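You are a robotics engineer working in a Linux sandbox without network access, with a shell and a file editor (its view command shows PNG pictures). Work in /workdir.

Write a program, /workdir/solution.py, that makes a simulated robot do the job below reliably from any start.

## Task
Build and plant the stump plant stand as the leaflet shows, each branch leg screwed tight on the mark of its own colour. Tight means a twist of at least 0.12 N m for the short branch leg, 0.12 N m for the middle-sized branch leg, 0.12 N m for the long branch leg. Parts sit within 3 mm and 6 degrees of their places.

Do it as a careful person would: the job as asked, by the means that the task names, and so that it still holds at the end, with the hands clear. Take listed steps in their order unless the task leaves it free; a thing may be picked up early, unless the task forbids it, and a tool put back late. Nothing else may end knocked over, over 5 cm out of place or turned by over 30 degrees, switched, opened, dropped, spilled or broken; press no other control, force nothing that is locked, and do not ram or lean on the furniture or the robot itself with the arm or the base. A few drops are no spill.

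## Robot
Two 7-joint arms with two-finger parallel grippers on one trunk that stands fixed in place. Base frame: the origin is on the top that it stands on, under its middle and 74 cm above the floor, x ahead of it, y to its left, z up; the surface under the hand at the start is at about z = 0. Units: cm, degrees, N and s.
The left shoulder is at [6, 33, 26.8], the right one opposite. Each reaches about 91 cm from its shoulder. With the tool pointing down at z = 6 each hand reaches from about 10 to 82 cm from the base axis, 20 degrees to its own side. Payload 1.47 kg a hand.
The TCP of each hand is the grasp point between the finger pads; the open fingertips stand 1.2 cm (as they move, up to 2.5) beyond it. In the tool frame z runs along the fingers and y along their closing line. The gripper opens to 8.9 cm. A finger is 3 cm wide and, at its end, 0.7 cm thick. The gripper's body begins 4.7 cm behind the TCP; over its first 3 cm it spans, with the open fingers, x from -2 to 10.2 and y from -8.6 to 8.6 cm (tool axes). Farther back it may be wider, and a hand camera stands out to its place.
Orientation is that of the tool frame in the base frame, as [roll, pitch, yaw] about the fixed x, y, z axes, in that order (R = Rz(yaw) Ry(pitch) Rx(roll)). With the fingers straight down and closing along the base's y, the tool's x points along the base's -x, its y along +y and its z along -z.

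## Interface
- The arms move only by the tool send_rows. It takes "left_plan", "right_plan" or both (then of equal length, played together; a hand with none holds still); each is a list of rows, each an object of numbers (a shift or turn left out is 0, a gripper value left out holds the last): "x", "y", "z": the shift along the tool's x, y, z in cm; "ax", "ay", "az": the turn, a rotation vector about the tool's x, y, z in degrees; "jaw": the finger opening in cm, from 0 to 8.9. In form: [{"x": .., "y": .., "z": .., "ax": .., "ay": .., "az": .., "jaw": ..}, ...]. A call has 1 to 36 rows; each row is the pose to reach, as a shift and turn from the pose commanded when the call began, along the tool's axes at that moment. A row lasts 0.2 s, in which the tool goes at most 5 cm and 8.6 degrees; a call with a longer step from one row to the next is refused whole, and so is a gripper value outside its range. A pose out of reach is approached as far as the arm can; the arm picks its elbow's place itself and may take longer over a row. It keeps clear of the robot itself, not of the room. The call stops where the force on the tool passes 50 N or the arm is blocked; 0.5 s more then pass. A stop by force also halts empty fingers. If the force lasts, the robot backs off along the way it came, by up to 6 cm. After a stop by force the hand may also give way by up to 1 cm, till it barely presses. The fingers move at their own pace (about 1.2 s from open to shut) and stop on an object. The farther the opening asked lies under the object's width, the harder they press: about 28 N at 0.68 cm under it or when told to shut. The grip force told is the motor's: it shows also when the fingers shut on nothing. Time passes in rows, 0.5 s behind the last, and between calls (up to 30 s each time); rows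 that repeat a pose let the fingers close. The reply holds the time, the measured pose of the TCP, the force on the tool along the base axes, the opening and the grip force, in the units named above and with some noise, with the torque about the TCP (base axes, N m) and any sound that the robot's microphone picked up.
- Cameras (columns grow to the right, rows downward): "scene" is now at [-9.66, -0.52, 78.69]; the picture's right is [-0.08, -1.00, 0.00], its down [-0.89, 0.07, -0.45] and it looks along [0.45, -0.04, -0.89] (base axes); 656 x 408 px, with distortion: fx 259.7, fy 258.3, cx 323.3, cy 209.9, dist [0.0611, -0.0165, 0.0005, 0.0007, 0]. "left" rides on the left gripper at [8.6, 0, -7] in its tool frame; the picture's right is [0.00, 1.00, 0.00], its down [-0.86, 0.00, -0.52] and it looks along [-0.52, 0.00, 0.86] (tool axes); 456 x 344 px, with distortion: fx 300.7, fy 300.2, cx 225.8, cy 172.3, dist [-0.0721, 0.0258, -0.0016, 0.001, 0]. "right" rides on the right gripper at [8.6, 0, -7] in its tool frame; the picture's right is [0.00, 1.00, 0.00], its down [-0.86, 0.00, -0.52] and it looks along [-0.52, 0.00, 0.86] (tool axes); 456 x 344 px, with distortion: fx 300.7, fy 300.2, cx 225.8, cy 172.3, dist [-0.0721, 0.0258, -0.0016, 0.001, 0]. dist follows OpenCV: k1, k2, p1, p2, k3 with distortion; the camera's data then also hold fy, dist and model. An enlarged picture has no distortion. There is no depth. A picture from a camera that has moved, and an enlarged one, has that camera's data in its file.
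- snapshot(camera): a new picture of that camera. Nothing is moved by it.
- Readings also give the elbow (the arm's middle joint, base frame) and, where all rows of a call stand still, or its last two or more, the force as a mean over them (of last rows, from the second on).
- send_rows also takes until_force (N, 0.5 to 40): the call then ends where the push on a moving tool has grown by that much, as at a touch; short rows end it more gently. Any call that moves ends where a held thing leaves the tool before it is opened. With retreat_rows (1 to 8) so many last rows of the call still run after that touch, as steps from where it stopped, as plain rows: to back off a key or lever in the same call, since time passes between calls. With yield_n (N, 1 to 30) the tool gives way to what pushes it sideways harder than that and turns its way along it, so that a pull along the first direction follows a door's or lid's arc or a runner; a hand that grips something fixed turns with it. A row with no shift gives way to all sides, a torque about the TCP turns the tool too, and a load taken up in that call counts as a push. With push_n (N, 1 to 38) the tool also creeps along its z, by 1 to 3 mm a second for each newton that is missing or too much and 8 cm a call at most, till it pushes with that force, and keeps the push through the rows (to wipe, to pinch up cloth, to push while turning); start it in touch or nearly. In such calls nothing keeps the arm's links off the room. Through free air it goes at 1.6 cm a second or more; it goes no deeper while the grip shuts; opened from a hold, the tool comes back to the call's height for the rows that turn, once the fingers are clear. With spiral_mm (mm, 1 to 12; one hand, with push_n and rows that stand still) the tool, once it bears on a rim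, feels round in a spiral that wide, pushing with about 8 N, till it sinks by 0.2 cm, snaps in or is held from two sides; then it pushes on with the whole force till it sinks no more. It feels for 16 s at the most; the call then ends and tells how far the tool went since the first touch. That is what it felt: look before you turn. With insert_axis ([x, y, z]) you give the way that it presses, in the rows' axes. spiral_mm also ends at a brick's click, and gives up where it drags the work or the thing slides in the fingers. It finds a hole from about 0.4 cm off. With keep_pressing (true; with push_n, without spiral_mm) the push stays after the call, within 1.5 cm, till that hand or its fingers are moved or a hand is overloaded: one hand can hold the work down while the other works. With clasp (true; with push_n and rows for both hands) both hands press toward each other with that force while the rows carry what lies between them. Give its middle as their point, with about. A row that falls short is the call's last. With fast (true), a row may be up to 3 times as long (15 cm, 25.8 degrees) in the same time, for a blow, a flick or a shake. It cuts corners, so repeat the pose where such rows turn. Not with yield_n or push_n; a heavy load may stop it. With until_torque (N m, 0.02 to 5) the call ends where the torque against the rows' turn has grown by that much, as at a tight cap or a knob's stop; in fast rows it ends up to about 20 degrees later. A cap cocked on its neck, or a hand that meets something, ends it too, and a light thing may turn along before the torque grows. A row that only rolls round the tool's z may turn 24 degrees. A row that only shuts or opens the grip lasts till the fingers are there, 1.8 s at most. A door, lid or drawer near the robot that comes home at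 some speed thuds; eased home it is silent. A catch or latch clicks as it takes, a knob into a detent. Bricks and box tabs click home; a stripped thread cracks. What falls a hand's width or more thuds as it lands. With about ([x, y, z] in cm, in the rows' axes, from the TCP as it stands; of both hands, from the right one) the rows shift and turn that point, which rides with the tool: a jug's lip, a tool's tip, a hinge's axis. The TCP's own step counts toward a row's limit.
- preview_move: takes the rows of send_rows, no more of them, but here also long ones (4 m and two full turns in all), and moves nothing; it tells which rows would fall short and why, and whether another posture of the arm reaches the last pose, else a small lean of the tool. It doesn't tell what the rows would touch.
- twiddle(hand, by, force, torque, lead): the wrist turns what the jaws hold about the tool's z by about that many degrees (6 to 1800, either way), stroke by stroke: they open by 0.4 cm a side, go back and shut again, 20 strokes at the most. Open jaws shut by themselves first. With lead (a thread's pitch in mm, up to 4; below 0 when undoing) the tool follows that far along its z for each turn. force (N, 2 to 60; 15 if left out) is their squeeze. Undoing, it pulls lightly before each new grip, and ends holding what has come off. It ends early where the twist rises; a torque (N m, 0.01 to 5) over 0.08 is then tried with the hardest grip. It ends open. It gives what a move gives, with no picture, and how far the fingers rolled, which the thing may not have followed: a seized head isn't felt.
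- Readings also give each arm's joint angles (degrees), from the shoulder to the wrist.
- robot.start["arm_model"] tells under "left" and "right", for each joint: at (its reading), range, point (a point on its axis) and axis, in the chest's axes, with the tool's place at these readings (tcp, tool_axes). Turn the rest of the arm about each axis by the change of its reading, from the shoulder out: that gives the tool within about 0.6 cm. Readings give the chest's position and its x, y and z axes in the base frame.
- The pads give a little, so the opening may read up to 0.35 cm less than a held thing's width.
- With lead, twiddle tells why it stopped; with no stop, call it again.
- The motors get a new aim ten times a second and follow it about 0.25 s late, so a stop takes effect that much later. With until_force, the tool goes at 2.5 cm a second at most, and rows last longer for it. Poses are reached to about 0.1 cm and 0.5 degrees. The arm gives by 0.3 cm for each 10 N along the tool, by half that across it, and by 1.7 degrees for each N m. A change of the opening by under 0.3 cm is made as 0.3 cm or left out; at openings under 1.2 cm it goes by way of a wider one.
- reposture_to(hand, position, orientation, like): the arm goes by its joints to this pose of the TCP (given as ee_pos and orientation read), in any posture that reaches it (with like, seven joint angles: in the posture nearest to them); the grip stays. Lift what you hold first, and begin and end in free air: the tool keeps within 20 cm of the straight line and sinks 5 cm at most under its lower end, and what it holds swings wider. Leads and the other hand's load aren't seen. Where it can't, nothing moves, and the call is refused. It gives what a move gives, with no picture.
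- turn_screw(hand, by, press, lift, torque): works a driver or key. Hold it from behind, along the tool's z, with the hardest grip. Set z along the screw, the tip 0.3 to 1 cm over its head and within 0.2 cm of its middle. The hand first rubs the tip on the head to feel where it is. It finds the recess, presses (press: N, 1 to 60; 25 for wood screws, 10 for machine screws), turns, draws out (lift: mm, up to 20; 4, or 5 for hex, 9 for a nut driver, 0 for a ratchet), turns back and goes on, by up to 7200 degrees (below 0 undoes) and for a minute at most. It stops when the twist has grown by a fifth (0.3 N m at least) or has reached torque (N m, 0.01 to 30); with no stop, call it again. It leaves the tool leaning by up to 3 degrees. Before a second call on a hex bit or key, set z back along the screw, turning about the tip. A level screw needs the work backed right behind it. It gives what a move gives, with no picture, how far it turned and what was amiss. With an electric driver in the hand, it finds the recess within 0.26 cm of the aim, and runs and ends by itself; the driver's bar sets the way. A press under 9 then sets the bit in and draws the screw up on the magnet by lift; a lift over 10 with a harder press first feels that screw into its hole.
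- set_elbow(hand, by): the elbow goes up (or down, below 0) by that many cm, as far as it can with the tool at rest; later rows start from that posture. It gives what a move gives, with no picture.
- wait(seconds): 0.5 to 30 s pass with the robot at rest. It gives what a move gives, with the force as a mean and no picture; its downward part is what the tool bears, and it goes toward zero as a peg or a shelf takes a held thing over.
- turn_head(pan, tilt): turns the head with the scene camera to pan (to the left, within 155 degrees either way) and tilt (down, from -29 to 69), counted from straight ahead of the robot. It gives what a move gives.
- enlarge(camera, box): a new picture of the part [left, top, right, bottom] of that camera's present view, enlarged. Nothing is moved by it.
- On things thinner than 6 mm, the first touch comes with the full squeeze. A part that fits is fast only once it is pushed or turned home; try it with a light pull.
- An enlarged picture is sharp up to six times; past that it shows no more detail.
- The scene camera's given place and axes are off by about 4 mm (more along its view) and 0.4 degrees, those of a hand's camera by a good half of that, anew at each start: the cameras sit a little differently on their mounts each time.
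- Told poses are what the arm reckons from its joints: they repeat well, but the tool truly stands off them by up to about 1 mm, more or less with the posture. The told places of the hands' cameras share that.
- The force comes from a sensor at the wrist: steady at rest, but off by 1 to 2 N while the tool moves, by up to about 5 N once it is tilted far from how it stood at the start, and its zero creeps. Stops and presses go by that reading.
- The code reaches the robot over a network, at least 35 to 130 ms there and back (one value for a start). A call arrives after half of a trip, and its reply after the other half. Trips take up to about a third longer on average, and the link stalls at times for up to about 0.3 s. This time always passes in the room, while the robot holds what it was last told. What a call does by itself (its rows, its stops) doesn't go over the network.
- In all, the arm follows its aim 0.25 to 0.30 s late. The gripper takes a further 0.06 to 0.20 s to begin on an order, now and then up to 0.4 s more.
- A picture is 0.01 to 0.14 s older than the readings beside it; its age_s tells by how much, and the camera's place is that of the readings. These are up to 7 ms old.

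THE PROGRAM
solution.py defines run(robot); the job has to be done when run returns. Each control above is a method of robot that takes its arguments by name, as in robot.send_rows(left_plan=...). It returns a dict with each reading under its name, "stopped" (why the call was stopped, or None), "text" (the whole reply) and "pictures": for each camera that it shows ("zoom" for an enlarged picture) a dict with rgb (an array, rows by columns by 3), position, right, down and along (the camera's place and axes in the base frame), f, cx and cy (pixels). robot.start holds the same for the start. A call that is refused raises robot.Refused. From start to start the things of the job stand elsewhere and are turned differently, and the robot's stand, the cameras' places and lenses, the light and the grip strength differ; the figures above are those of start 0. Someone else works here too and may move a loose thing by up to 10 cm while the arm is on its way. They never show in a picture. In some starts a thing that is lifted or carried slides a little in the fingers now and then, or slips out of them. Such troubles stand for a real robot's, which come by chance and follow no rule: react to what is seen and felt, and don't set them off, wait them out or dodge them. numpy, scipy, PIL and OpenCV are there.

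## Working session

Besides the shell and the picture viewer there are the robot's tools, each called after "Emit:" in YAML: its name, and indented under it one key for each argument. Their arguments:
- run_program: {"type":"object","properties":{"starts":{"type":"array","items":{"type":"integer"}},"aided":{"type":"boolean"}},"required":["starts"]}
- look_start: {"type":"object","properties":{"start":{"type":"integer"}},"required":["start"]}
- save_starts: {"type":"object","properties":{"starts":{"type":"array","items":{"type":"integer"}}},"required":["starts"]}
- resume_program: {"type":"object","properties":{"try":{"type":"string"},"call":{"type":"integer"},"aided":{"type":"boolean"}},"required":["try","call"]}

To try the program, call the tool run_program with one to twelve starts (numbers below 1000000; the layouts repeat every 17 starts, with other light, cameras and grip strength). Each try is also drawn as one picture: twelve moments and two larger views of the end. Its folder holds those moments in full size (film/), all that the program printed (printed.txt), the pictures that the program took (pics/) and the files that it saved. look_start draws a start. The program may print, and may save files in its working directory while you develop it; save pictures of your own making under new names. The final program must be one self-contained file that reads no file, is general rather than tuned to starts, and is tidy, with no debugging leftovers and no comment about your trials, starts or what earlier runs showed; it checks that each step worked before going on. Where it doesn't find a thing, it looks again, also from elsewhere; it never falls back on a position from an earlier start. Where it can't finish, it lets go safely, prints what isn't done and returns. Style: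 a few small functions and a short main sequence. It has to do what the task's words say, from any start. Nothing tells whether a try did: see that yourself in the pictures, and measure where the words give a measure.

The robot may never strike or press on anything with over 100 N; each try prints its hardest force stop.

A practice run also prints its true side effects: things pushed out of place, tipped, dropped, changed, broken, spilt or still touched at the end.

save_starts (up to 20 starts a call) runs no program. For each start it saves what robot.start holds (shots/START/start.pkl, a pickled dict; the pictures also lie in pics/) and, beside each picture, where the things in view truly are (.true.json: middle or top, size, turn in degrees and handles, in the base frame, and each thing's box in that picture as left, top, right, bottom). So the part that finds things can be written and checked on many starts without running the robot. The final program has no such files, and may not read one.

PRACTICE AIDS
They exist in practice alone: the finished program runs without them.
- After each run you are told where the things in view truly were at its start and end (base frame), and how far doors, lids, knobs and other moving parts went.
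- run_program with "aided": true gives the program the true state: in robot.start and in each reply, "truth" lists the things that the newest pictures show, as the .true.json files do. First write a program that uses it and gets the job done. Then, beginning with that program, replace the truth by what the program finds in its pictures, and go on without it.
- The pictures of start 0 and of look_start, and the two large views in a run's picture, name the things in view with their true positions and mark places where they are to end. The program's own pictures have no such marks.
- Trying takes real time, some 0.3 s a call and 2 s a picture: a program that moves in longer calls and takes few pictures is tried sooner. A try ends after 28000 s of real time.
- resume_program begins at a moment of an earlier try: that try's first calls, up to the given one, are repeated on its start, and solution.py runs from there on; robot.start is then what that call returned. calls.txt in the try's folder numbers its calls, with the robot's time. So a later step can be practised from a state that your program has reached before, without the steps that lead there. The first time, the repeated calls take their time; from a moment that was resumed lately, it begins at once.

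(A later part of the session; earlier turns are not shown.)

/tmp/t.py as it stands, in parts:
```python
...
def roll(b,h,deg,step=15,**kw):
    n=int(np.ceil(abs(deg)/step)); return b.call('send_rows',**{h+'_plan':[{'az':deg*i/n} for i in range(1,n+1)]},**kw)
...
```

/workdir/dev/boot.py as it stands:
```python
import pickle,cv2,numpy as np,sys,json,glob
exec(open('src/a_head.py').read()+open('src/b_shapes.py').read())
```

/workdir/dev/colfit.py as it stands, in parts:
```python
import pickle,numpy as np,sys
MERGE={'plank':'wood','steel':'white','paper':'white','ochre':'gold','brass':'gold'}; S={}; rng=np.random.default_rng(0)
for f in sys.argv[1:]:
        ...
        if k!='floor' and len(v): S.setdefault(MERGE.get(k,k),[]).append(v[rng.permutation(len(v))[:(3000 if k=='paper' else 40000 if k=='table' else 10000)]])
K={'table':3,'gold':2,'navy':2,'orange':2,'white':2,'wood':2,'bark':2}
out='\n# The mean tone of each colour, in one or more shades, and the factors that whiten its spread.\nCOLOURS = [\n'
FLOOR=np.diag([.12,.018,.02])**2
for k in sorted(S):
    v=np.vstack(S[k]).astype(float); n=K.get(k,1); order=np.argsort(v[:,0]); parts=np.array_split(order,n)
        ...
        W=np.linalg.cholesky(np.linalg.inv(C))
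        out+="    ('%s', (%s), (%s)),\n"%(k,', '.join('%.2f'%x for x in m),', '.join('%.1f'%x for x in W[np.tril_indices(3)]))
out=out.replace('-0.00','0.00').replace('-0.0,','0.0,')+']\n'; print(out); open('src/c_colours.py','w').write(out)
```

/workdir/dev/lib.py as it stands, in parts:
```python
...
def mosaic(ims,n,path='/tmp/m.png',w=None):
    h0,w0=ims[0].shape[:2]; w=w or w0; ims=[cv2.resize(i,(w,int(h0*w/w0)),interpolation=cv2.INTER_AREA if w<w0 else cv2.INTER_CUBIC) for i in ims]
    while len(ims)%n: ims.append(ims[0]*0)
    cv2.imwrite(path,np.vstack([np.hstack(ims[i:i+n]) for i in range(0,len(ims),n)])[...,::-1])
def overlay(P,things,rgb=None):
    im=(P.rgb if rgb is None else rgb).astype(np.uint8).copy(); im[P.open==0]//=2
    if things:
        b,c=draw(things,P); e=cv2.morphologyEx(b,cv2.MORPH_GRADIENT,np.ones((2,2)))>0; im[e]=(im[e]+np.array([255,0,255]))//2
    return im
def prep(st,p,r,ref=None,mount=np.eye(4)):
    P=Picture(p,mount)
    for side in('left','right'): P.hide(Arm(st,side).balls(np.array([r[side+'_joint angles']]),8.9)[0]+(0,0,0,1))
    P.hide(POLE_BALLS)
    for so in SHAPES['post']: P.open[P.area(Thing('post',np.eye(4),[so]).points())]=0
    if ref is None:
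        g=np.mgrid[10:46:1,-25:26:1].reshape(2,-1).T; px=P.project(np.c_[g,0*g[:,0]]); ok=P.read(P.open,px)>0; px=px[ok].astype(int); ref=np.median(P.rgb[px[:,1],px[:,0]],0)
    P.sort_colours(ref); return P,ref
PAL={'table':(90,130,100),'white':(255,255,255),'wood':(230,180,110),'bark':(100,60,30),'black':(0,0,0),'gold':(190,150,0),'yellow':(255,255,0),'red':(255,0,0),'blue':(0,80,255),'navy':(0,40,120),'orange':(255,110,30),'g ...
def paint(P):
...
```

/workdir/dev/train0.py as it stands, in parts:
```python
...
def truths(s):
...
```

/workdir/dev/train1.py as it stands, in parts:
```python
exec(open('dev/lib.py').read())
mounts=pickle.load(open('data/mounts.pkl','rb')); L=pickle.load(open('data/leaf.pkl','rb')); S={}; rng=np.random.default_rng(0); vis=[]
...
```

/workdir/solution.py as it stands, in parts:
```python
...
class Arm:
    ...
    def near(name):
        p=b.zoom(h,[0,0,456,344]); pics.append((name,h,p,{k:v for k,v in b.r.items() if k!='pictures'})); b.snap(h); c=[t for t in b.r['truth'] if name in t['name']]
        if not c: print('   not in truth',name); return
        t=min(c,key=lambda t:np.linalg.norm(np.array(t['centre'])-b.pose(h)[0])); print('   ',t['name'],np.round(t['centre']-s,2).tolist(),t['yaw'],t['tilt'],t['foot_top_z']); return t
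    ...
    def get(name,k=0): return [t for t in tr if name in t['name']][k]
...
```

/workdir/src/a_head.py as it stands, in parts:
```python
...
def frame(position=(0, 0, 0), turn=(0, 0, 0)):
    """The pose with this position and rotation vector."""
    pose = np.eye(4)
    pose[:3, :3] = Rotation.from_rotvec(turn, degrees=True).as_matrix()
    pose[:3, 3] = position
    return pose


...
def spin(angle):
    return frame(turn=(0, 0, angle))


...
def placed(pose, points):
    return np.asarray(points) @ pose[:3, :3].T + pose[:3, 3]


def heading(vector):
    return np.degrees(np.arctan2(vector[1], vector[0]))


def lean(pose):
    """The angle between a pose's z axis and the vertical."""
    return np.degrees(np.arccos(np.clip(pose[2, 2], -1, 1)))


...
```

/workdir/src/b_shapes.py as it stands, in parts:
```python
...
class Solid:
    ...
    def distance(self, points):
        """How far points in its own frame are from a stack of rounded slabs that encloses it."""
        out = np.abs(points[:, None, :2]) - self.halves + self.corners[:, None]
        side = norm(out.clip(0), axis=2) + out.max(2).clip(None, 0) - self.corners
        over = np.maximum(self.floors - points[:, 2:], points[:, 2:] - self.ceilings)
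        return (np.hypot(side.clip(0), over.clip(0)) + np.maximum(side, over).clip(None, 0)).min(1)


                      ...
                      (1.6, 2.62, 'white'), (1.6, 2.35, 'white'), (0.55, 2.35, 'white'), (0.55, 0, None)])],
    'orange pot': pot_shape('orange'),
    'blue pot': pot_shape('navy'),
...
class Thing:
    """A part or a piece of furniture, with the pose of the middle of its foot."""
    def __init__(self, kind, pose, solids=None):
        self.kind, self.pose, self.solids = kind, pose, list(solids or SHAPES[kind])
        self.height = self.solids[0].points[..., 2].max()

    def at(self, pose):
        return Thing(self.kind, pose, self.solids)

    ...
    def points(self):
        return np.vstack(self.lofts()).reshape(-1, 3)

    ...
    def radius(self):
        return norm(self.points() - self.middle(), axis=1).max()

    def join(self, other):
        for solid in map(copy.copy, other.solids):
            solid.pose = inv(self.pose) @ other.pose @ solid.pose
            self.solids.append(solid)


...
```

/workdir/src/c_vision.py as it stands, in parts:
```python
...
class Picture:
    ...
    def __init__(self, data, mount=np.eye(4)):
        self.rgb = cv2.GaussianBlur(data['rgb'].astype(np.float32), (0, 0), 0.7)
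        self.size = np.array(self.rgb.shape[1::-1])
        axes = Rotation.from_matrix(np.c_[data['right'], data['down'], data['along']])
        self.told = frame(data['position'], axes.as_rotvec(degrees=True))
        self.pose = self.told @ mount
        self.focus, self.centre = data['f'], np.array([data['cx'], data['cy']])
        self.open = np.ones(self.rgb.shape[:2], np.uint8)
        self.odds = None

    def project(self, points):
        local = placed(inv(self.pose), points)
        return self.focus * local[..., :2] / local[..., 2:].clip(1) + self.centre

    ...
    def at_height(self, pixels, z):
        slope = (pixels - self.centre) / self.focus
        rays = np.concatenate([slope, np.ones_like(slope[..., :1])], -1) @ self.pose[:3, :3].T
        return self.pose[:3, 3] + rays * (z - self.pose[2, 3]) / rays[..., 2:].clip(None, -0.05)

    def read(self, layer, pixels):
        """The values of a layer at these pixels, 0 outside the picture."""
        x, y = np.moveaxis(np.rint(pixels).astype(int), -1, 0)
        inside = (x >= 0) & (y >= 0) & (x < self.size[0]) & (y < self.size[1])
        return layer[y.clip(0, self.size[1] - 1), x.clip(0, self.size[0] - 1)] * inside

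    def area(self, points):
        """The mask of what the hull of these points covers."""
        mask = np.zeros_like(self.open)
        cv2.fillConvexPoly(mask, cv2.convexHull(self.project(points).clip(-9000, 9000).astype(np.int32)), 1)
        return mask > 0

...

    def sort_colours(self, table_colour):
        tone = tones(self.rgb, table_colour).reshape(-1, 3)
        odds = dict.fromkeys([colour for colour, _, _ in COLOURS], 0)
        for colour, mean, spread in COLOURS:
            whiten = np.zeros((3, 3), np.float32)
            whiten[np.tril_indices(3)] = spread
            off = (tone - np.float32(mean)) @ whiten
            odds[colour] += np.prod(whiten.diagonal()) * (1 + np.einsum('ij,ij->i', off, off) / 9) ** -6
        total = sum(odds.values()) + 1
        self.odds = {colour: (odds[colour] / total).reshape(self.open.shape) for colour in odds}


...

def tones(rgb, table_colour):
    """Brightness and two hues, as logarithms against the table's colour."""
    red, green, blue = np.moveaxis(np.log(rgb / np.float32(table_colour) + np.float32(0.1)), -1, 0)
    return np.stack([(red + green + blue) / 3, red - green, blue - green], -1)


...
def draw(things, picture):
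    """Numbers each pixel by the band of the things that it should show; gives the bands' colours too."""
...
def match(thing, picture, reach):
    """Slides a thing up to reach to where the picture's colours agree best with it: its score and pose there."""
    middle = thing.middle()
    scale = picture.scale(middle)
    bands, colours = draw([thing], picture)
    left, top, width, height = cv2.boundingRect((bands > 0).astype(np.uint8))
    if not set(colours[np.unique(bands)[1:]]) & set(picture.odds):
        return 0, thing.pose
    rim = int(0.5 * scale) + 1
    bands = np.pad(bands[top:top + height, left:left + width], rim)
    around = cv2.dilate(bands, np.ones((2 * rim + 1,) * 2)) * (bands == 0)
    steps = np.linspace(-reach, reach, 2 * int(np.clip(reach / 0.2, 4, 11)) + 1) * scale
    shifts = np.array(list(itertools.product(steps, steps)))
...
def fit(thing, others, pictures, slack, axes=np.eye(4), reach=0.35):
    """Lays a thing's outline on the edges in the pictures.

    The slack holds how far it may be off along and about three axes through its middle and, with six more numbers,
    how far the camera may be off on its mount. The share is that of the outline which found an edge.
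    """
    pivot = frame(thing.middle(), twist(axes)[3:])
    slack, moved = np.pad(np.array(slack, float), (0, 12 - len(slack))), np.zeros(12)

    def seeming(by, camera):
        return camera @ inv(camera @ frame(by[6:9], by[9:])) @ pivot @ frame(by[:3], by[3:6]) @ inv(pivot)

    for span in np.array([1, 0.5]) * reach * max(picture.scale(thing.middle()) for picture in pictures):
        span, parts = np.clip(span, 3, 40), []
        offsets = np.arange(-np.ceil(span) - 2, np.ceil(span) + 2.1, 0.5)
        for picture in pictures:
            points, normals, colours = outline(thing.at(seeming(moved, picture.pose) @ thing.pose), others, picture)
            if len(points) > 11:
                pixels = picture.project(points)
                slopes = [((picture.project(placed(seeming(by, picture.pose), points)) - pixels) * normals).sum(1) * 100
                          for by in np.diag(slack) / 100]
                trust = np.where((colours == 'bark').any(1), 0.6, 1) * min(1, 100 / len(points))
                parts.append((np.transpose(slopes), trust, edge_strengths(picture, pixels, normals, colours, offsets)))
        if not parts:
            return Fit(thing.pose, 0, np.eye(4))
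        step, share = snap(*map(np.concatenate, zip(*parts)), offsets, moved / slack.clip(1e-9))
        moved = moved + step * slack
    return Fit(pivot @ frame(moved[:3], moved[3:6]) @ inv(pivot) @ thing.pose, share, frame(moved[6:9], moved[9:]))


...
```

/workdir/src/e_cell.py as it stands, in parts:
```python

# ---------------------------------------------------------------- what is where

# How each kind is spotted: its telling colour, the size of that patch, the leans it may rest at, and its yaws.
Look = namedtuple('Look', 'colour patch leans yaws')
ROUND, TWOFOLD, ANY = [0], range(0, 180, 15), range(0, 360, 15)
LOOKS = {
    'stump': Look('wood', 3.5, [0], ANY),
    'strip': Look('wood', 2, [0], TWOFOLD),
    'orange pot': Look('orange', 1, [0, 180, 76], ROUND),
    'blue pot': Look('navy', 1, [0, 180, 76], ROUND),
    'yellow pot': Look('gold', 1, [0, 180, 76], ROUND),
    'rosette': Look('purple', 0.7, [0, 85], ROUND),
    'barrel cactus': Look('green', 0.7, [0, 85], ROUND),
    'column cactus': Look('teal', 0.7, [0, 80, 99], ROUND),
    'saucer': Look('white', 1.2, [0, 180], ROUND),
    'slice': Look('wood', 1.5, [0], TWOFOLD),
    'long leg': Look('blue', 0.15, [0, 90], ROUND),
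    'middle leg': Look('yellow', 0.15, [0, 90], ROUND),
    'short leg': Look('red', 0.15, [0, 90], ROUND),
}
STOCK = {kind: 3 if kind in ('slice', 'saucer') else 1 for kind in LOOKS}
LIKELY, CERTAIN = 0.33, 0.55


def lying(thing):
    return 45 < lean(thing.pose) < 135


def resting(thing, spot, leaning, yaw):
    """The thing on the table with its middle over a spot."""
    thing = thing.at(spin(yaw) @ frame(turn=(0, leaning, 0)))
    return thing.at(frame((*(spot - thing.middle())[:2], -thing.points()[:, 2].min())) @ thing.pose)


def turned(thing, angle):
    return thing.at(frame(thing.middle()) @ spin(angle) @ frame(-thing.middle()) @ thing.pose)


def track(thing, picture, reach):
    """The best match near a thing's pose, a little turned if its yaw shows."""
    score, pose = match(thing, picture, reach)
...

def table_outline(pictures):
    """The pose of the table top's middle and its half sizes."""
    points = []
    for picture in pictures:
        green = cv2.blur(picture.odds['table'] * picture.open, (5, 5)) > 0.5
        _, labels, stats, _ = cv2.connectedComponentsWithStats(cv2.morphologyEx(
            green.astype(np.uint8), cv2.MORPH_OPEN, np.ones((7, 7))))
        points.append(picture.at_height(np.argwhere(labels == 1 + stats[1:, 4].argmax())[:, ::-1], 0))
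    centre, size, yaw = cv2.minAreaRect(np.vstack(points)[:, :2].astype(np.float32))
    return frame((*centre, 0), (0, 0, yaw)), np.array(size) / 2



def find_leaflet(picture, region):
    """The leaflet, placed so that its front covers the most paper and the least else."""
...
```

View /tmp/m.png

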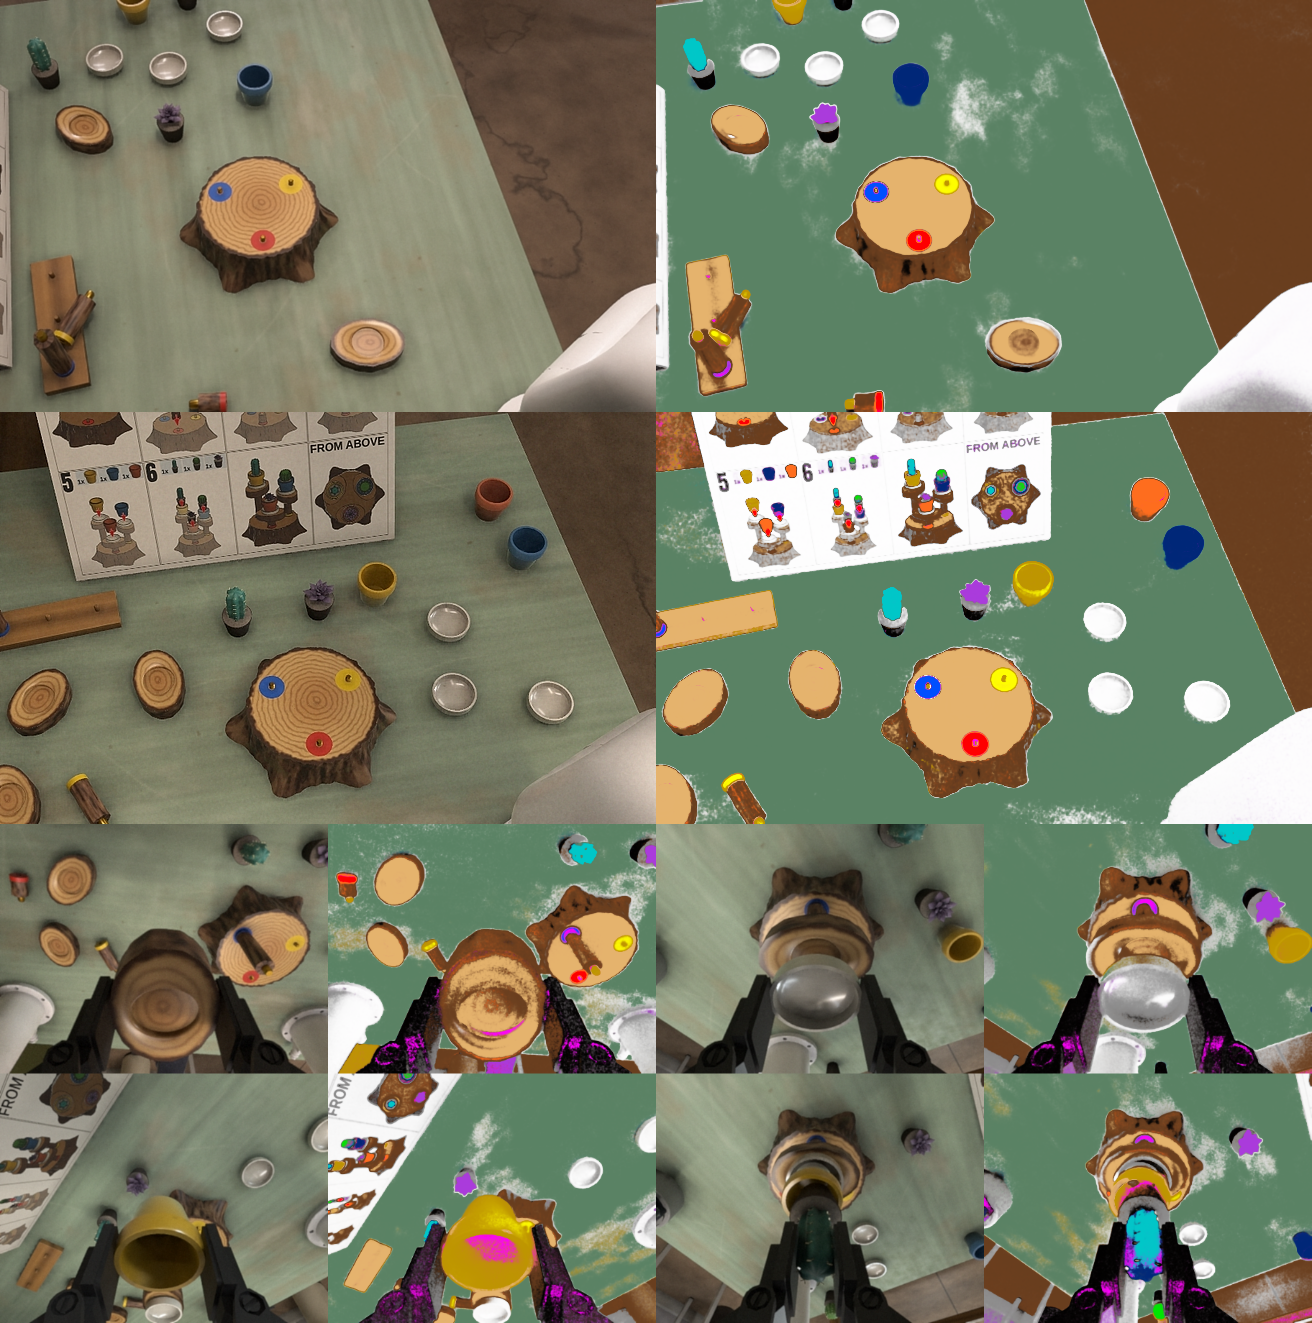

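```bash
cd /workdir && sed -i "s/'grit'/'white'/g; s/'white'/'grey'/g" src/b_shapes.py src/e_cell.py && sed -i "s/'white':/'grey':/" dev/lib.py && python3 - <<'E'
s=open('dev/colfit.py').read()
s=s.replace("MERGE={'plank':'wood','steel':'white','paper':'white',","MERGE={'plank':'wood','steel':'grey','paper':'grey','grit':'grey',").replace("K={'table':3,","K={'table':1,'stain':1,'blue':2,'grey':3,")
s=s.replace("for k in sorted(S):","""v=np.vstack(S['table']); S['stain']=[v[(v[:,1]>0.025)&(v[:,1]<.2)&(v[:,0]>-.25)&(v[:,2]<.04)]]; S['shade']=[v[(v[:,0]<-.25)&(v[:,1]<.05)]]; print(len(v),len(S['stain'][0]),len(S['shade'][0]))
for k in sorted(S,key=lambda k:{'stain':'table2','shade':'table3'}.get(k,k)):""").replace("%(k,', '","%({'stain':'table','shade':'table'}.get(k,k),', '")
open('dev/colfit.py','w').write(s)
s=open('dev/lib.py').read().replace("'grit':(140,140,140),",""); open('dev/lib.py','w').write(s)

s=open('src/c_vision.py').read()
s=s.replace('''    def sort_colours(self''','''    def near(self, thing, margin):
        """The part of the picture that shows a thing and a margin round it."""
        pixels, margin = self.project(thing.points()), margin * self.scale(thing.middle()) + 8
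        low = np.clip(pixels.min(0) - margin, 0, self.size - 2).astype(int)
        high = np.clip(pixels.max(0) + margin, low + 2, self.size).astype(int)
        box, part = np.s_[low[1]:high[1], low[0]:high[0]], copy.copy(self)
        part.rgb, part.open, part.size, part.centre = self.rgb[box], self.open[box].copy(), high - low, self.centre - low
        part.odds = {colour: layer[box] for colour, layer in self.odds.items()}
        return part

    def sort_colours(self''')
s=s.replace('''def tones(''','''def stitch(tiles):
    """One picture from enlarged parts of the same view."""
    focus = tiles[0]['f']
    corners = np.array([(np.array([(0, 0), tile['rgb'].shape[1::-1]]) - (tile['cx'], tile['cy'])) * focus / tile['f']
                        for tile in tiles])
    centre = -corners.min((0, 1))
    size = (corners.max((0, 1)) + centre).astype(int)
    rgb = np.zeros((size[1], size[0], 3), np.uint8)
    for tile, corner in zip(tiles, corners[:, 0] + centre):
        cv2.warpAffine(tile['rgb'], np.c_[np.eye(2) * focus / tile['f'], corner], size.tolist(), rgb,
                       borderMode=cv2.BORDER_TRANSPARENT)
    return dict(tiles[0], rgb=rgb, cx=centre[0], cy=centre[1])


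def tones(''')
s=s.replace("self.open = np.ones(self.rgb.shape[:2], np.uint8)","self.open = data['rgb'].any(2).astype(np.uint8)")
s=s.replace("        self.told = frame(data['position'], axes.as_rotvec(degrees=True))\n        self.pose = self.told @ mount\n","        self.pose = frame(data['position'], axes.as_rotvec(degrees=True)) @ mount\n")
s=s.replace("""    middle = thing.middle()
    scale = picture.scale(middle)
""","""    middle, picture = thing.middle(), picture.near(thing, reach + 0.5)
    scale = picture.scale(middle)
""")
s=s.replace("""    slack, moved = np.pad(""","""    pictures = [picture.near(thing, 2 * reach) for picture in pictures]
    slack, moved = np.pad(""")
open('src/c_vision.py','w').write(s)

s=open('src/e_cell.py').read()
tail=s[s.index('def table_outline'):].replace("picture.odds['grey'], cv2.MORPH_CLOSE","picture.odds['grey'], cv2.MORPH_CLOSE")
head='''

# ---------------------------------------------------------------- what is where

# The kinds that a patch of each colour may belong to, and about how wide that patch is.
PATCHES = [
    ('wood', 3, ['stump', 'strip', 'slice']), ('orange', 2, ['orange pot']), ('navy', 2, ['blue pot']),
    ('gold', 2, ['yellow pot']), ('purple', 1.4, ['rosette']), ('green', 1.4, ['barrel cactus']),
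    ('teal', 1.4, ['column cactus']), ('bark', 1.2, ['long leg', 'middle leg', 'short leg']), ('grey', 2.4, ['saucer'])]
# The leans at which a kind may rest, and the yaws that look different while it stands.
LEANS = {'orange pot': [0, 180, 76], 'blue pot': [0, 180, 76], 'yellow pot': [0, 180, 76], 'saucer': [0, 180],
         'rosette': [0, 85], 'barrel cactus': [0, 85], 'column cactus': [0, 80, 99],
         'long leg': [0, 90], 'middle leg': [0, 90], 'short leg': [0, 90]}
YAWS = {'stump': range(0, 360, 15), 'strip': range(0, 180, 15), 'slice': range(0, 180, 20)}
STOCK = {kind: 3 if kind in ('slice', 'saucer') else 1 for _, _, kinds in PATCHES for kind in kinds}
LIKELY, CERTAIN = 0.35, 0.55


def lying(thing):
    return 45 < lean(thing.pose) < 135


def resting(thing, spot, leaning, yaw):
    """The thing on the table with its middle over a spot."""
    thing = thing.at(spin(yaw) @ frame(turn=(0, leaning, 0)))
    return thing.at(frame((*(spot - thing.middle())[:2], -thing.points()[:, 2].min())) @ thing.pose)


def turned(thing, angle):
    return thing.at(frame(thing.middle()) @ spin(angle) @ frame(-thing.middle()) @ thing.pose)


def best_match(things, picture, reach):
    score, pose = max((match(thing, picture, reach) for thing in things), key=lambda found: found[0])
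    return score, things[0].at(pose)


def track(thing, picture, reach):
    """The thing where it shows near its pose, with a trust that colours and edges both have to earn."""
    _, thing = best_match([thing], picture, reach)
    angles = (-14, -7, 0, 7, 14) if lying(thing) or thing.kind in YAWS else (0,)
    score, thing = best_match([turned(thing, angle) for angle in angles], picture, 0.6)
    found = fit(thing, [], [picture], (0.3, 0.3, 0, 0, 0, 4 * (len(angles) > 1)))
    thing.pose, thing.trust = found.pose, score * min(1, found.share / 0.8)
    return thing


def recognise(kind, picture, pixel):
    """The resting thing of a kind that best explains a patch of the picture."""
    model, found = Thing(kind, np.eye(4)), []
    for leaning in LEANS.get(kind, [0]):
        spot = picture.at_height(pixel, resting(model, np.zeros(3), leaning, 0).middle()[2])
        yaws = range(0, 360, 20) if leaning % 180 else YAWS.get(kind, [0])
        score, thing = best_match([resting(model, spot, leaning, yaw) for yaw in yaws], picture, 0.7 * model.radius())
        found.append(track(thing, picture, 1) if score > LIKELY / 2 else thing)
    return max(found, key=lambda thing: thing.trust + 0.07 * (lean(thing.pose) < 1))


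def patches(picture, colour, width, region):
    """Yields the middles of a colour's patches in a region, which the caller may shrink meanwhile."""
    width = int(width * picture.scale(picture.at_height(picture.size / 2, 0))) + 1
    for _ in range(9):
        heat = cv2.blur(cv2.blur(picture.odds[colour] * picture.open * region, (width, width)), (width, width))
        _, peak, _, pixel = cv2.minMaxLoc(heat)
        if peak < 0.35:
            return
        yield np.array(pixel)
        cv2.circle(region, pixel, width, 0, -1)


'''
tail+='''

class Scene:
    """The table, the furniture, the loose things and the stand, as last seen."""

    def __init__(self):
        self.furniture, self.loose = [Thing('post', np.eye(4))], []
        self.table = self.half = self.stump = None
        self.mounted = {}

    def furnish(self, pictures):
        """Find the table and the leaflet, and keep the room beyond the table's end and back out of bounds."""
        table, half = table_outline(pictures)
        self.table, self.half = table, half
        leaflet = find_leaflet(pictures[-1], pictures[-1].area(self.corners(6)))
        quarters = round(heading((inv(table) @ leaflet.pose)[:, 0]) / 90)
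        self.table, self.half = table @ spin(90 * quarters), np.roll(half, quarters)
        self.furniture += [leaflet, Thing('wall', self.table @ frame((-self.half[0], 0, 0))),
                           Thing('bench', self.table @ frame((0, self.half[1], 0)))]

    def corners(self, height):
        return placed(self.table, np.array(list(itertools.product((-1, 1), (-1, 1), (0, 1)))) * (*self.half, height))

    def inland(self, points):
        """How far points are from the table's edge."""
        return (self.half - np.abs(placed(inv(self.table), points)[..., :2])).min(-1)

    def stand(self):
        stand = self.stump.at(self.stump.pose)
        for part in self.mounted.values():
            stand.join(part.at(stand.pose @ part.pose))
        return stand

    def things(self, but=None):
        return [thing for thing in self.loose if thing is not but] + ([self.stand()] if self.stump else [])

    def count(self, kind):
        return sum(thing.kind == kind for thing in [*self.things(), *self.mounted.values()])

    def settle(self, thing, picture):
        """Slide a thing along the line of sight until it rests on the table or on what lies under it."""
        middle = thing.middle()
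        sunk = middle[2] - thing.points()[:, 2].min()
        bases = [base for base in self.things() if base.kind in YAWS and thing.kind not in YAWS]
        for base in sorted(bases, key=lambda base: -base.height) + [None]:
            spot = picture.at_height(picture.project(middle), sunk + (base.height if base else 0))
            if not base or base.solids[0].distance(placed(inv(base.pose), [(*spot[:2], base.height)]))[0] <= 0.01:
                thing.pose = frame(spot - middle) @ thing.pose
                return thing

    def review(self, picture):
        """Follow the known loose things that a picture shows, and forget those in whose place it shows bare table."""
        for thing in list(self.loose):
            part = picture.near(thing, 0)
            shown = draw([thing], part)[0] > 0
            whole = picture.read(picture.open, picture.project(thing.points())).mean()
            if whole > 0.7 and shown.any():
                seen = track(thing, picture, 1.5)
                if seen.trust > max(LIKELY, min(thing.trust, CERTAIN) - 0.1):
                    thing.pose, thing.trust = seen.pose, seen.trust
                elif part.odds['table'][shown].mean() > 0.55 or seen.trust < LIKELY and thing.trust < CERTAIN:
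                    self.loose.remove(thing)

    def unexplained(self, picture, colour):
        """Where on the table no known thing accounts for this colour."""
        region = picture.area(self.corners(0 if colour == 'bark' else 5)).astype(np.uint8)
        for thing in self.things():
            explain(region, picture, thing, colour)
        return region

    def discover(self, picture):
        """Take in the things that a picture shows and that are not known yet."""
        for colour, width, kinds in PATCHES:
            region = self.unexplained(picture, colour)
            for pixel in patches(picture, colour, width, region):
                thing = max((recognise(kind, picture, pixel) for kind in kinds), key=lambda thing: thing.trust)
                if thing.trust > (LIKELY if self.count(thing.kind) < STOCK[thing.kind] else CERTAIN):
                    explain(region, picture, thing, colour)
                    self.admit(self.settle(thing, picture))

    def admit(self, thing):
        if thing.kind == 'stump':
            self.stump = thing
        elif all(norm(thing.middle() - other.middle()) > 1.8 for other in self.loose):
            self.loose.append(thing)


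def explain(region, picture, thing, colour):
    """Take what a thing covers out of a region, but for flat wood, on which other things may lie."""
    bands, colours = draw([thing], picture)
    covered = (bands > 0) & ((colours != 'wood')[bands] | (colour == 'wood') | (thing.kind == 'slice'))
    rim = int(0.8 * picture.scale(thing.middle())) | 1
    region[cv2.dilate(covered.astype(np.uint8), np.ones((rim, rim))) > 0] = 0
'''
open('src/e_cell.py','w').write(head+tail)
s=open('src/b_shapes.py').read()
s=s.replace("        self.height = self.solids[0].points[..., 2].max()\n","        self.height = self.solids[0].points[..., 2].max()\n        self.trust, self.setbacks = 0, 0\n")
open('src/b_shapes.py','w').write(s)
E
git init -q . 2>/dev/null; mv src/e_cell.py src/e_scene.py; python3 dev/colfit.py data/tones1.pkl | grep -v "^    ('[c-f,h-s,u-z]"; cat > dev/t_det.py <<'E'
exec(open('dev/lib.py').read())
vis=[]
for s in map(int,sys.argv[1:]):
    t0=time.time(); st,o,things=truths(s); S=Scene()
    W,ref=prep(st,*o['wide']); S.furnish([prep(st,*o[k],ref)[0] for k in('pan45','pan-60')]+[W])
    P,_=prep(st,stitch([o[k][0] for k in o if 'tile' in k]),o['wide'][1],ref)
    leaf=S.furniture[1]; P.open[cv2.dilate(draw([leaf],P)[0],np.ones((9,9)))>0]=0; t1=time.time()
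    S.discover(P); log=[]; errs=[]
    for t in S.things():
        c=[x for x in things if x.kind==t.kind and norm(x.middle()[:2]-t.middle()[:2])<2.5]; tr=t.trust if t.kind!='stump' else S.stump.trust
        if not c: log.append(f'FALSE {t.kind} {tr:.2f} {t.middle().round()}')
        else:
            errs.append(norm(c[0].middle()-t.middle())); dz=t.middle()[2]-c[0].middle()[2]
            ang=np.degrees(np.arccos(np.clip(c[0].pose[:3,2]@t.pose[:3,2],-1,1)))
            if ang>12 or tr<.55 or abs(dz)>.3: log.append(f'{t.kind} {tr:.2f} ang {ang:.0f} dz {dz:.1f}')
            things.remove(c[0])
    print(s,f'{t1-t0:.0f}+{time.time()-t1:.0f}s err {max(errs):.1f}',log,'missed',[t.kind for t in things if t.kind!='leaflet'],flush=True)
    im=overlay(P,S.things()); c=P.project(np.array([t.middle() for t in S.things()])).mean(0).astype(int); x,y=max(0,c[0]-500),max(0,c[1]-350); vis.append(cv2.resize(im[y:y+700,x:x+1000],(800,560)))
mosaic(vis[:4],2)
E
(python3 dev/t_det.py 0 1 2 3 4 5 6 7 > /tmp/o1 2>&1 &  python3 dev/t_det.py 8 9 10 11 12 13 14 15 16 > /tmp/o2 2>&1; wait); cat /tmp/o1 /tmp/o2
```

```text
40000 1384 1613

# The mean tone of each colour, in one or more shades, and the factors that whiten its spread.
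COLOURS = [
    ('bark', (-0.79, 0.20, -0.12), (4.6, -5.9, 16.8, -13.9, 7.5, 18.5)),
    ('bark', (-0.42, 0.27, -0.07), (4.4, 0.9, 27.5, -7.1, 11.1, 15.1)),
    ('black', (-1.29, 0.09, -0.10), (5.3, 0.3, 20.2, -11.7, 0.8, 17.6)),
    ('blue', (-0.42, 0.09, 0.33), (2.4, 8.4, 24.6, 2.1, 15.3, 6.6)),
    ('blue', (0.02, -0.31, 0.68), (6.6, 1.2, 24.5, 1.4, 32.9, 19.2)),
    ('gold', (-0.73, 0.31, -1.00), (4.3, 5.7, 28.9, -1.2, 3.0, 3.5)),
    ('gold', (-0.24, 0.19, -0.49), (2.9, -9.9, 23.1, -3.7, 5.9, 4.4)),
    ('green', (-0.36, -0.21, -0.41), (4.8, 13.9, 20.6, -12.6, -5.3, 8.4)),
    ('grey', (-0.22, 0.10, 0.06), (4.0, 15.7, 40.1, -21.1, 8.7, 27.6)),
    ('grey', (-0.14, 0.08, 0.05), (4.2, 11.8, 25.4, -20.7, -4.2, 25.0)),
    ('grey', (0.49, 0.06, 0.12), (6.3, 8.2, 41.6, -15.3, 16.0, 33.7)),
    ('table', (0.13, -0.03, 0.02), (5.4, 0.3, 37.1, -17.8, 7.7, 37.0)),
    ('table', (0.11, 0.04, 0.00), (5.9, 1.4, 55.4, -14.5, 4.9, 42.6)),
    ('table', (-0.40, -0.03, 0.00), (5.8, -7.4, 38.2, -10.3, 5.9, 40.6)),
    ('teal', (-0.42, -0.31, 0.02), (5.3, -2.3, 9.5, -26.7, 2.3, 19.4)),
]

0 7+7s err 0.8 ['short leg 0.68 ang 91 dz 0.1'] missed ['rosette']
1 3+13s err 1.4 [] missed ['middle leg']
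2 4+11s err 0.9 [] missed ['barrel cactus']
3 4+6s err 0.9 ['short leg 0.75 ang 88 dz 0.1'] missed []
4 2+8s err 0.9 ['middle leg 0.44 ang 94 dz 0.1'] missed []
5 2+10s err 1.3 ['strip 0.46 ang 0 dz -0.0'] missed []
6 3+11s err 1.7 ['yellow pot 0.47 ang 0 dz -0.0', 'stump 0.45 ang 0 dz 0.0'] missed ['orange pot', 'saucer', 'blue pot', 'saucer']
7 2+11s err 1.4 [] missed []
8 6+10s err 2.0 ['strip 0.55 ang 0 dz -0.0'] missed ['yellow pot', 'short leg', 'long leg']
9 2+8s err 0.6 [] missed []
10 2+8s err 0.5 ['slice 0.54 ang 0 dz 0.0', 'strip 0.51 ang 0 dz -0.0'] missed ['orange pot']
11 3+9s err 2.0 ['orange pot 0.60 ang 180 dz -0.0'] missed ['saucer']
12 3+8s err 1.2 ['slice 0.52 ang 0 dz 0.0'] missed []
13 2+9s err 1.0 ['slice 0.53 ang 0 dz -0.0'] missed []
14 4+7s err 0.9 [] missed ['saucer', 'saucer', 'short leg']
15 2+11s err 1.8 ['FALSE yellow pot 0.67 [-10.  28.   2.]', 'rosette 0.51 ang 0 dz 0.0', 'FALSE short leg 0.35 [-9. 22.  1.]', 'FALSE saucer 0.38 [-10.  26.   1.]'] missed ['orange pot', 'saucer', 'barrel cactus', 'yellow pot', 'column cactus', 'short leg', 'middle leg', 'long leg']
16 4+8s err 0.5 ['saucer 0.78 ang 180 dz -0.0'] missed ['barrel cactus']
```

```bash
cd /workdir && python3 dev/t_det.py 15 8 14 1 >/dev/null
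```

```text
(no output)
```

View /tmp/m.png

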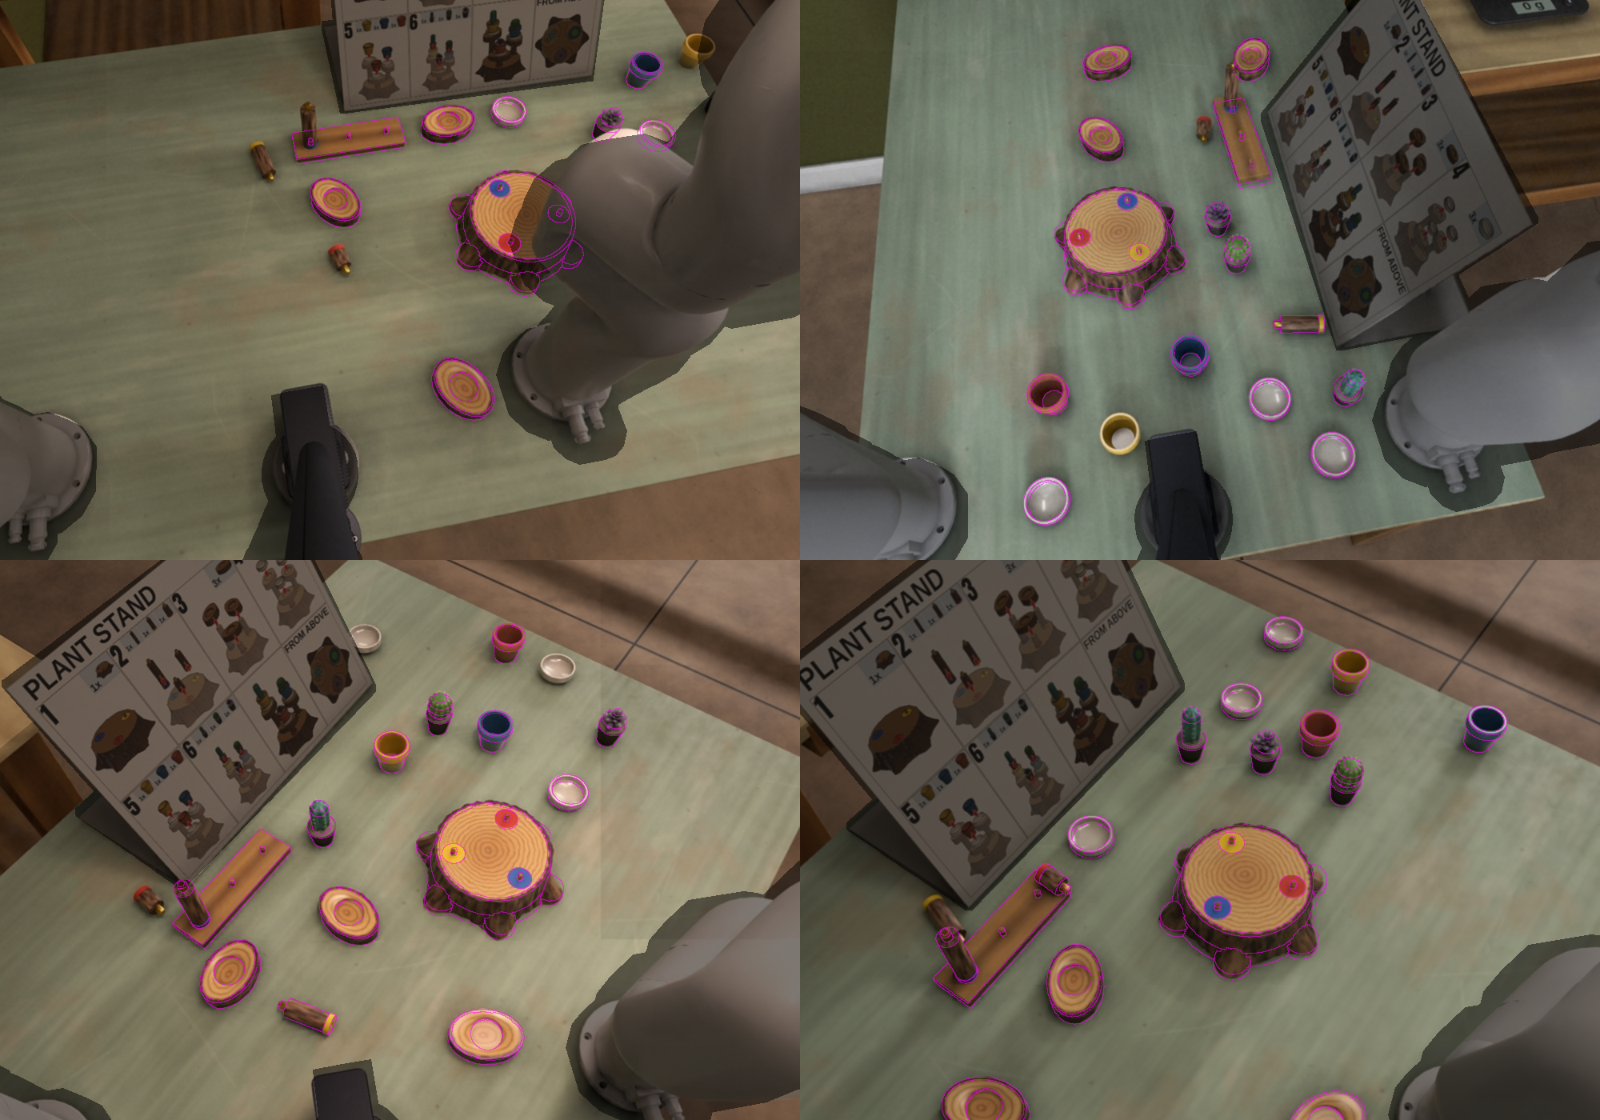

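```bash
cd /workdir && sed -i "s/'gold'/'yellow'/g; s/'navy'/'blue'/g; s/'orange')/'red')/g; s/('orange', 2/('red', 2/" src/b_shapes.py src/e_scene.py && python3 - <<'E'
s=open('dev/colfit.py').read()
s=s.replace("%({'stain':'table','shade':'table'}.get(k,k)","%(OUT.get(k,k)").replace("key=lambda k:{'stain':'table2','shade':'table3'}.get(k,k)","key=lambda k:OUT.get(k,k)").replace("K={","OUT={'stain':'table','shade':'table','gold':'yellow','navy':'blue','orange':'red'}\nK={")
open('dev/colfit.py','w').write(s)
s=open('dev/lib.py').read().replace("'gold':(190,150,0),","").replace("'navy':(0,40,120),'orange':(255,110,30),",""); open('dev/lib.py','w').write(s)
s=open('src/c_vision.py').read()
a=s.index('def stitch('); b=s.index('def tones(')
s=s[:a]+'''def stitch(whole, tiles, zoom):
    """A finer picture from a whole view and enlarged parts of it, each brought to the whole view's exposure."""
    rgb = cv2.resize(whole['rgb'], None, fx=zoom, fy=zoom)
    focus, centre = whole['f'] * zoom, (np.array([whole['cx'], whole['cy']]) + 0.5) * zoom - 0.5
    for tile in tiles:
        ratio = focus / tile['f']
        warp = np.c_[np.eye(2) * ratio, centre - ratio * np.array([tile['cx'], tile['cy']])]
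        fine = cv2.warpAffine(tile['rgb'], warp, rgb.shape[1::-1])
        inside = cv2.erode(fine.any(2).astype(np.uint8), np.ones((5, 5))) > 0
        rgb[inside] = (fine[inside] * (rgb[inside].mean(0) / fine[inside].mean(0))).clip(0, 255)
    return dict(whole, rgb=rgb, f=focus, cx=centre[0], cy=centre[1])


'''+s[b:]
s=s.replace("self.open = data['rgb'].any(2).astype(np.uint8)","self.open = np.ones(self.rgb.shape[:2], np.uint8)")
open('src/c_vision.py','w').write(s)
s=open('src/e_scene.py').read()
s=s.replace("for _ in range(9):\n        heat","for _ in range(16):\n        heat")
s=s.replace("def corners(self, height):","def corners(self, height, inset=0):").replace("* (*self.half, height))","* (*self.half - inset, height))")
s=s.replace("self.corners(0 if colour == 'bark' else 5)","self.corners(0, 2.5) if colour == 'bark' else self.corners(5, 2)")
s=s.replace("thing.trust + 0.07 * (lean(thing.pose) < 1))","thing.trust - 0.12 * (lean(thing.pose) > 135))")
open('src/e_scene.py','w').write(s)
s=open('dev/t_det.py').read().replace("stitch([o[k][0] for k in o if 'tile' in k])","stitch(o['wide'][0],[o[k][0] for k in o if 'tile' in k],3)"); open('dev/t_det.py','w').write(s)
E
python3 dev/colfit.py data/tones1.pkl >/dev/null; (python3 dev/t_det.py 0 1 2 3 4 5 6 7 > /tmp/o1 2>&1 &  python3 dev/t_det.py 15 8 14 10 9 11 12 13 16 > /tmp/o2 2>&1; wait); cat /tmp/o1 /tmp/o2
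```

```text
0 6+7s err 0.8 ['short leg 0.79 ang 91 dz 0.1'] missed ['rosette']
1 3+8s err 1.6 ['middle leg 0.49 ang 20 dz 0.1'] missed []
2 3+8s err 1.0 ['middle leg 0.62 ang 179 dz 0.1'] missed ['barrel cactus']
3 6+7s err 0.9 ['short leg 0.78 ang 89 dz 0.1'] missed []
4 2+7s err 0.6 ['middle leg 0.65 ang 90 dz 0.1'] missed []
5 4+8s err 0.8 [] missed []
6 2+12s err 1.6 ['FALSE blue pot 0.46 [ 30. -33.   2.]', 'yellow pot 0.49 ang 0 dz -0.0', 'FALSE middle leg 0.36 [ 17. -31.   3.]'] missed ['stump', 'orange pot', 'saucer', 'blue pot', 'saucer']
7 3+7s err 1.4 ['orange pot 0.81 ang 76 dz 0.1'] missed []
15 6+9s err 1.8 ['FALSE strip 0.50 [ 32. -35.   1.]', 'rosette 0.49 ang 0 dz 0.0'] missed ['orange pot', 'saucer', 'barrel cactus', 'column cactus']
8 5+8s err 2.1 [] missed []
14 3+7s err 1.1 [] missed []
10 5+8s err 0.6 ['strip 0.44 ang 0 dz -0.0'] missed ['orange pot']
9 3+8s err 0.6 [] missed []
11 5+8s err 0.4 [] missed ['saucer']
12 3+8s err 1.2 ['yellow pot 0.94 ang 76 dz 0.1'] missed []
13 4+8s err 1.0 [] missed []
16 2+7s err 0.4 [] missed ['barrel cactus']
```

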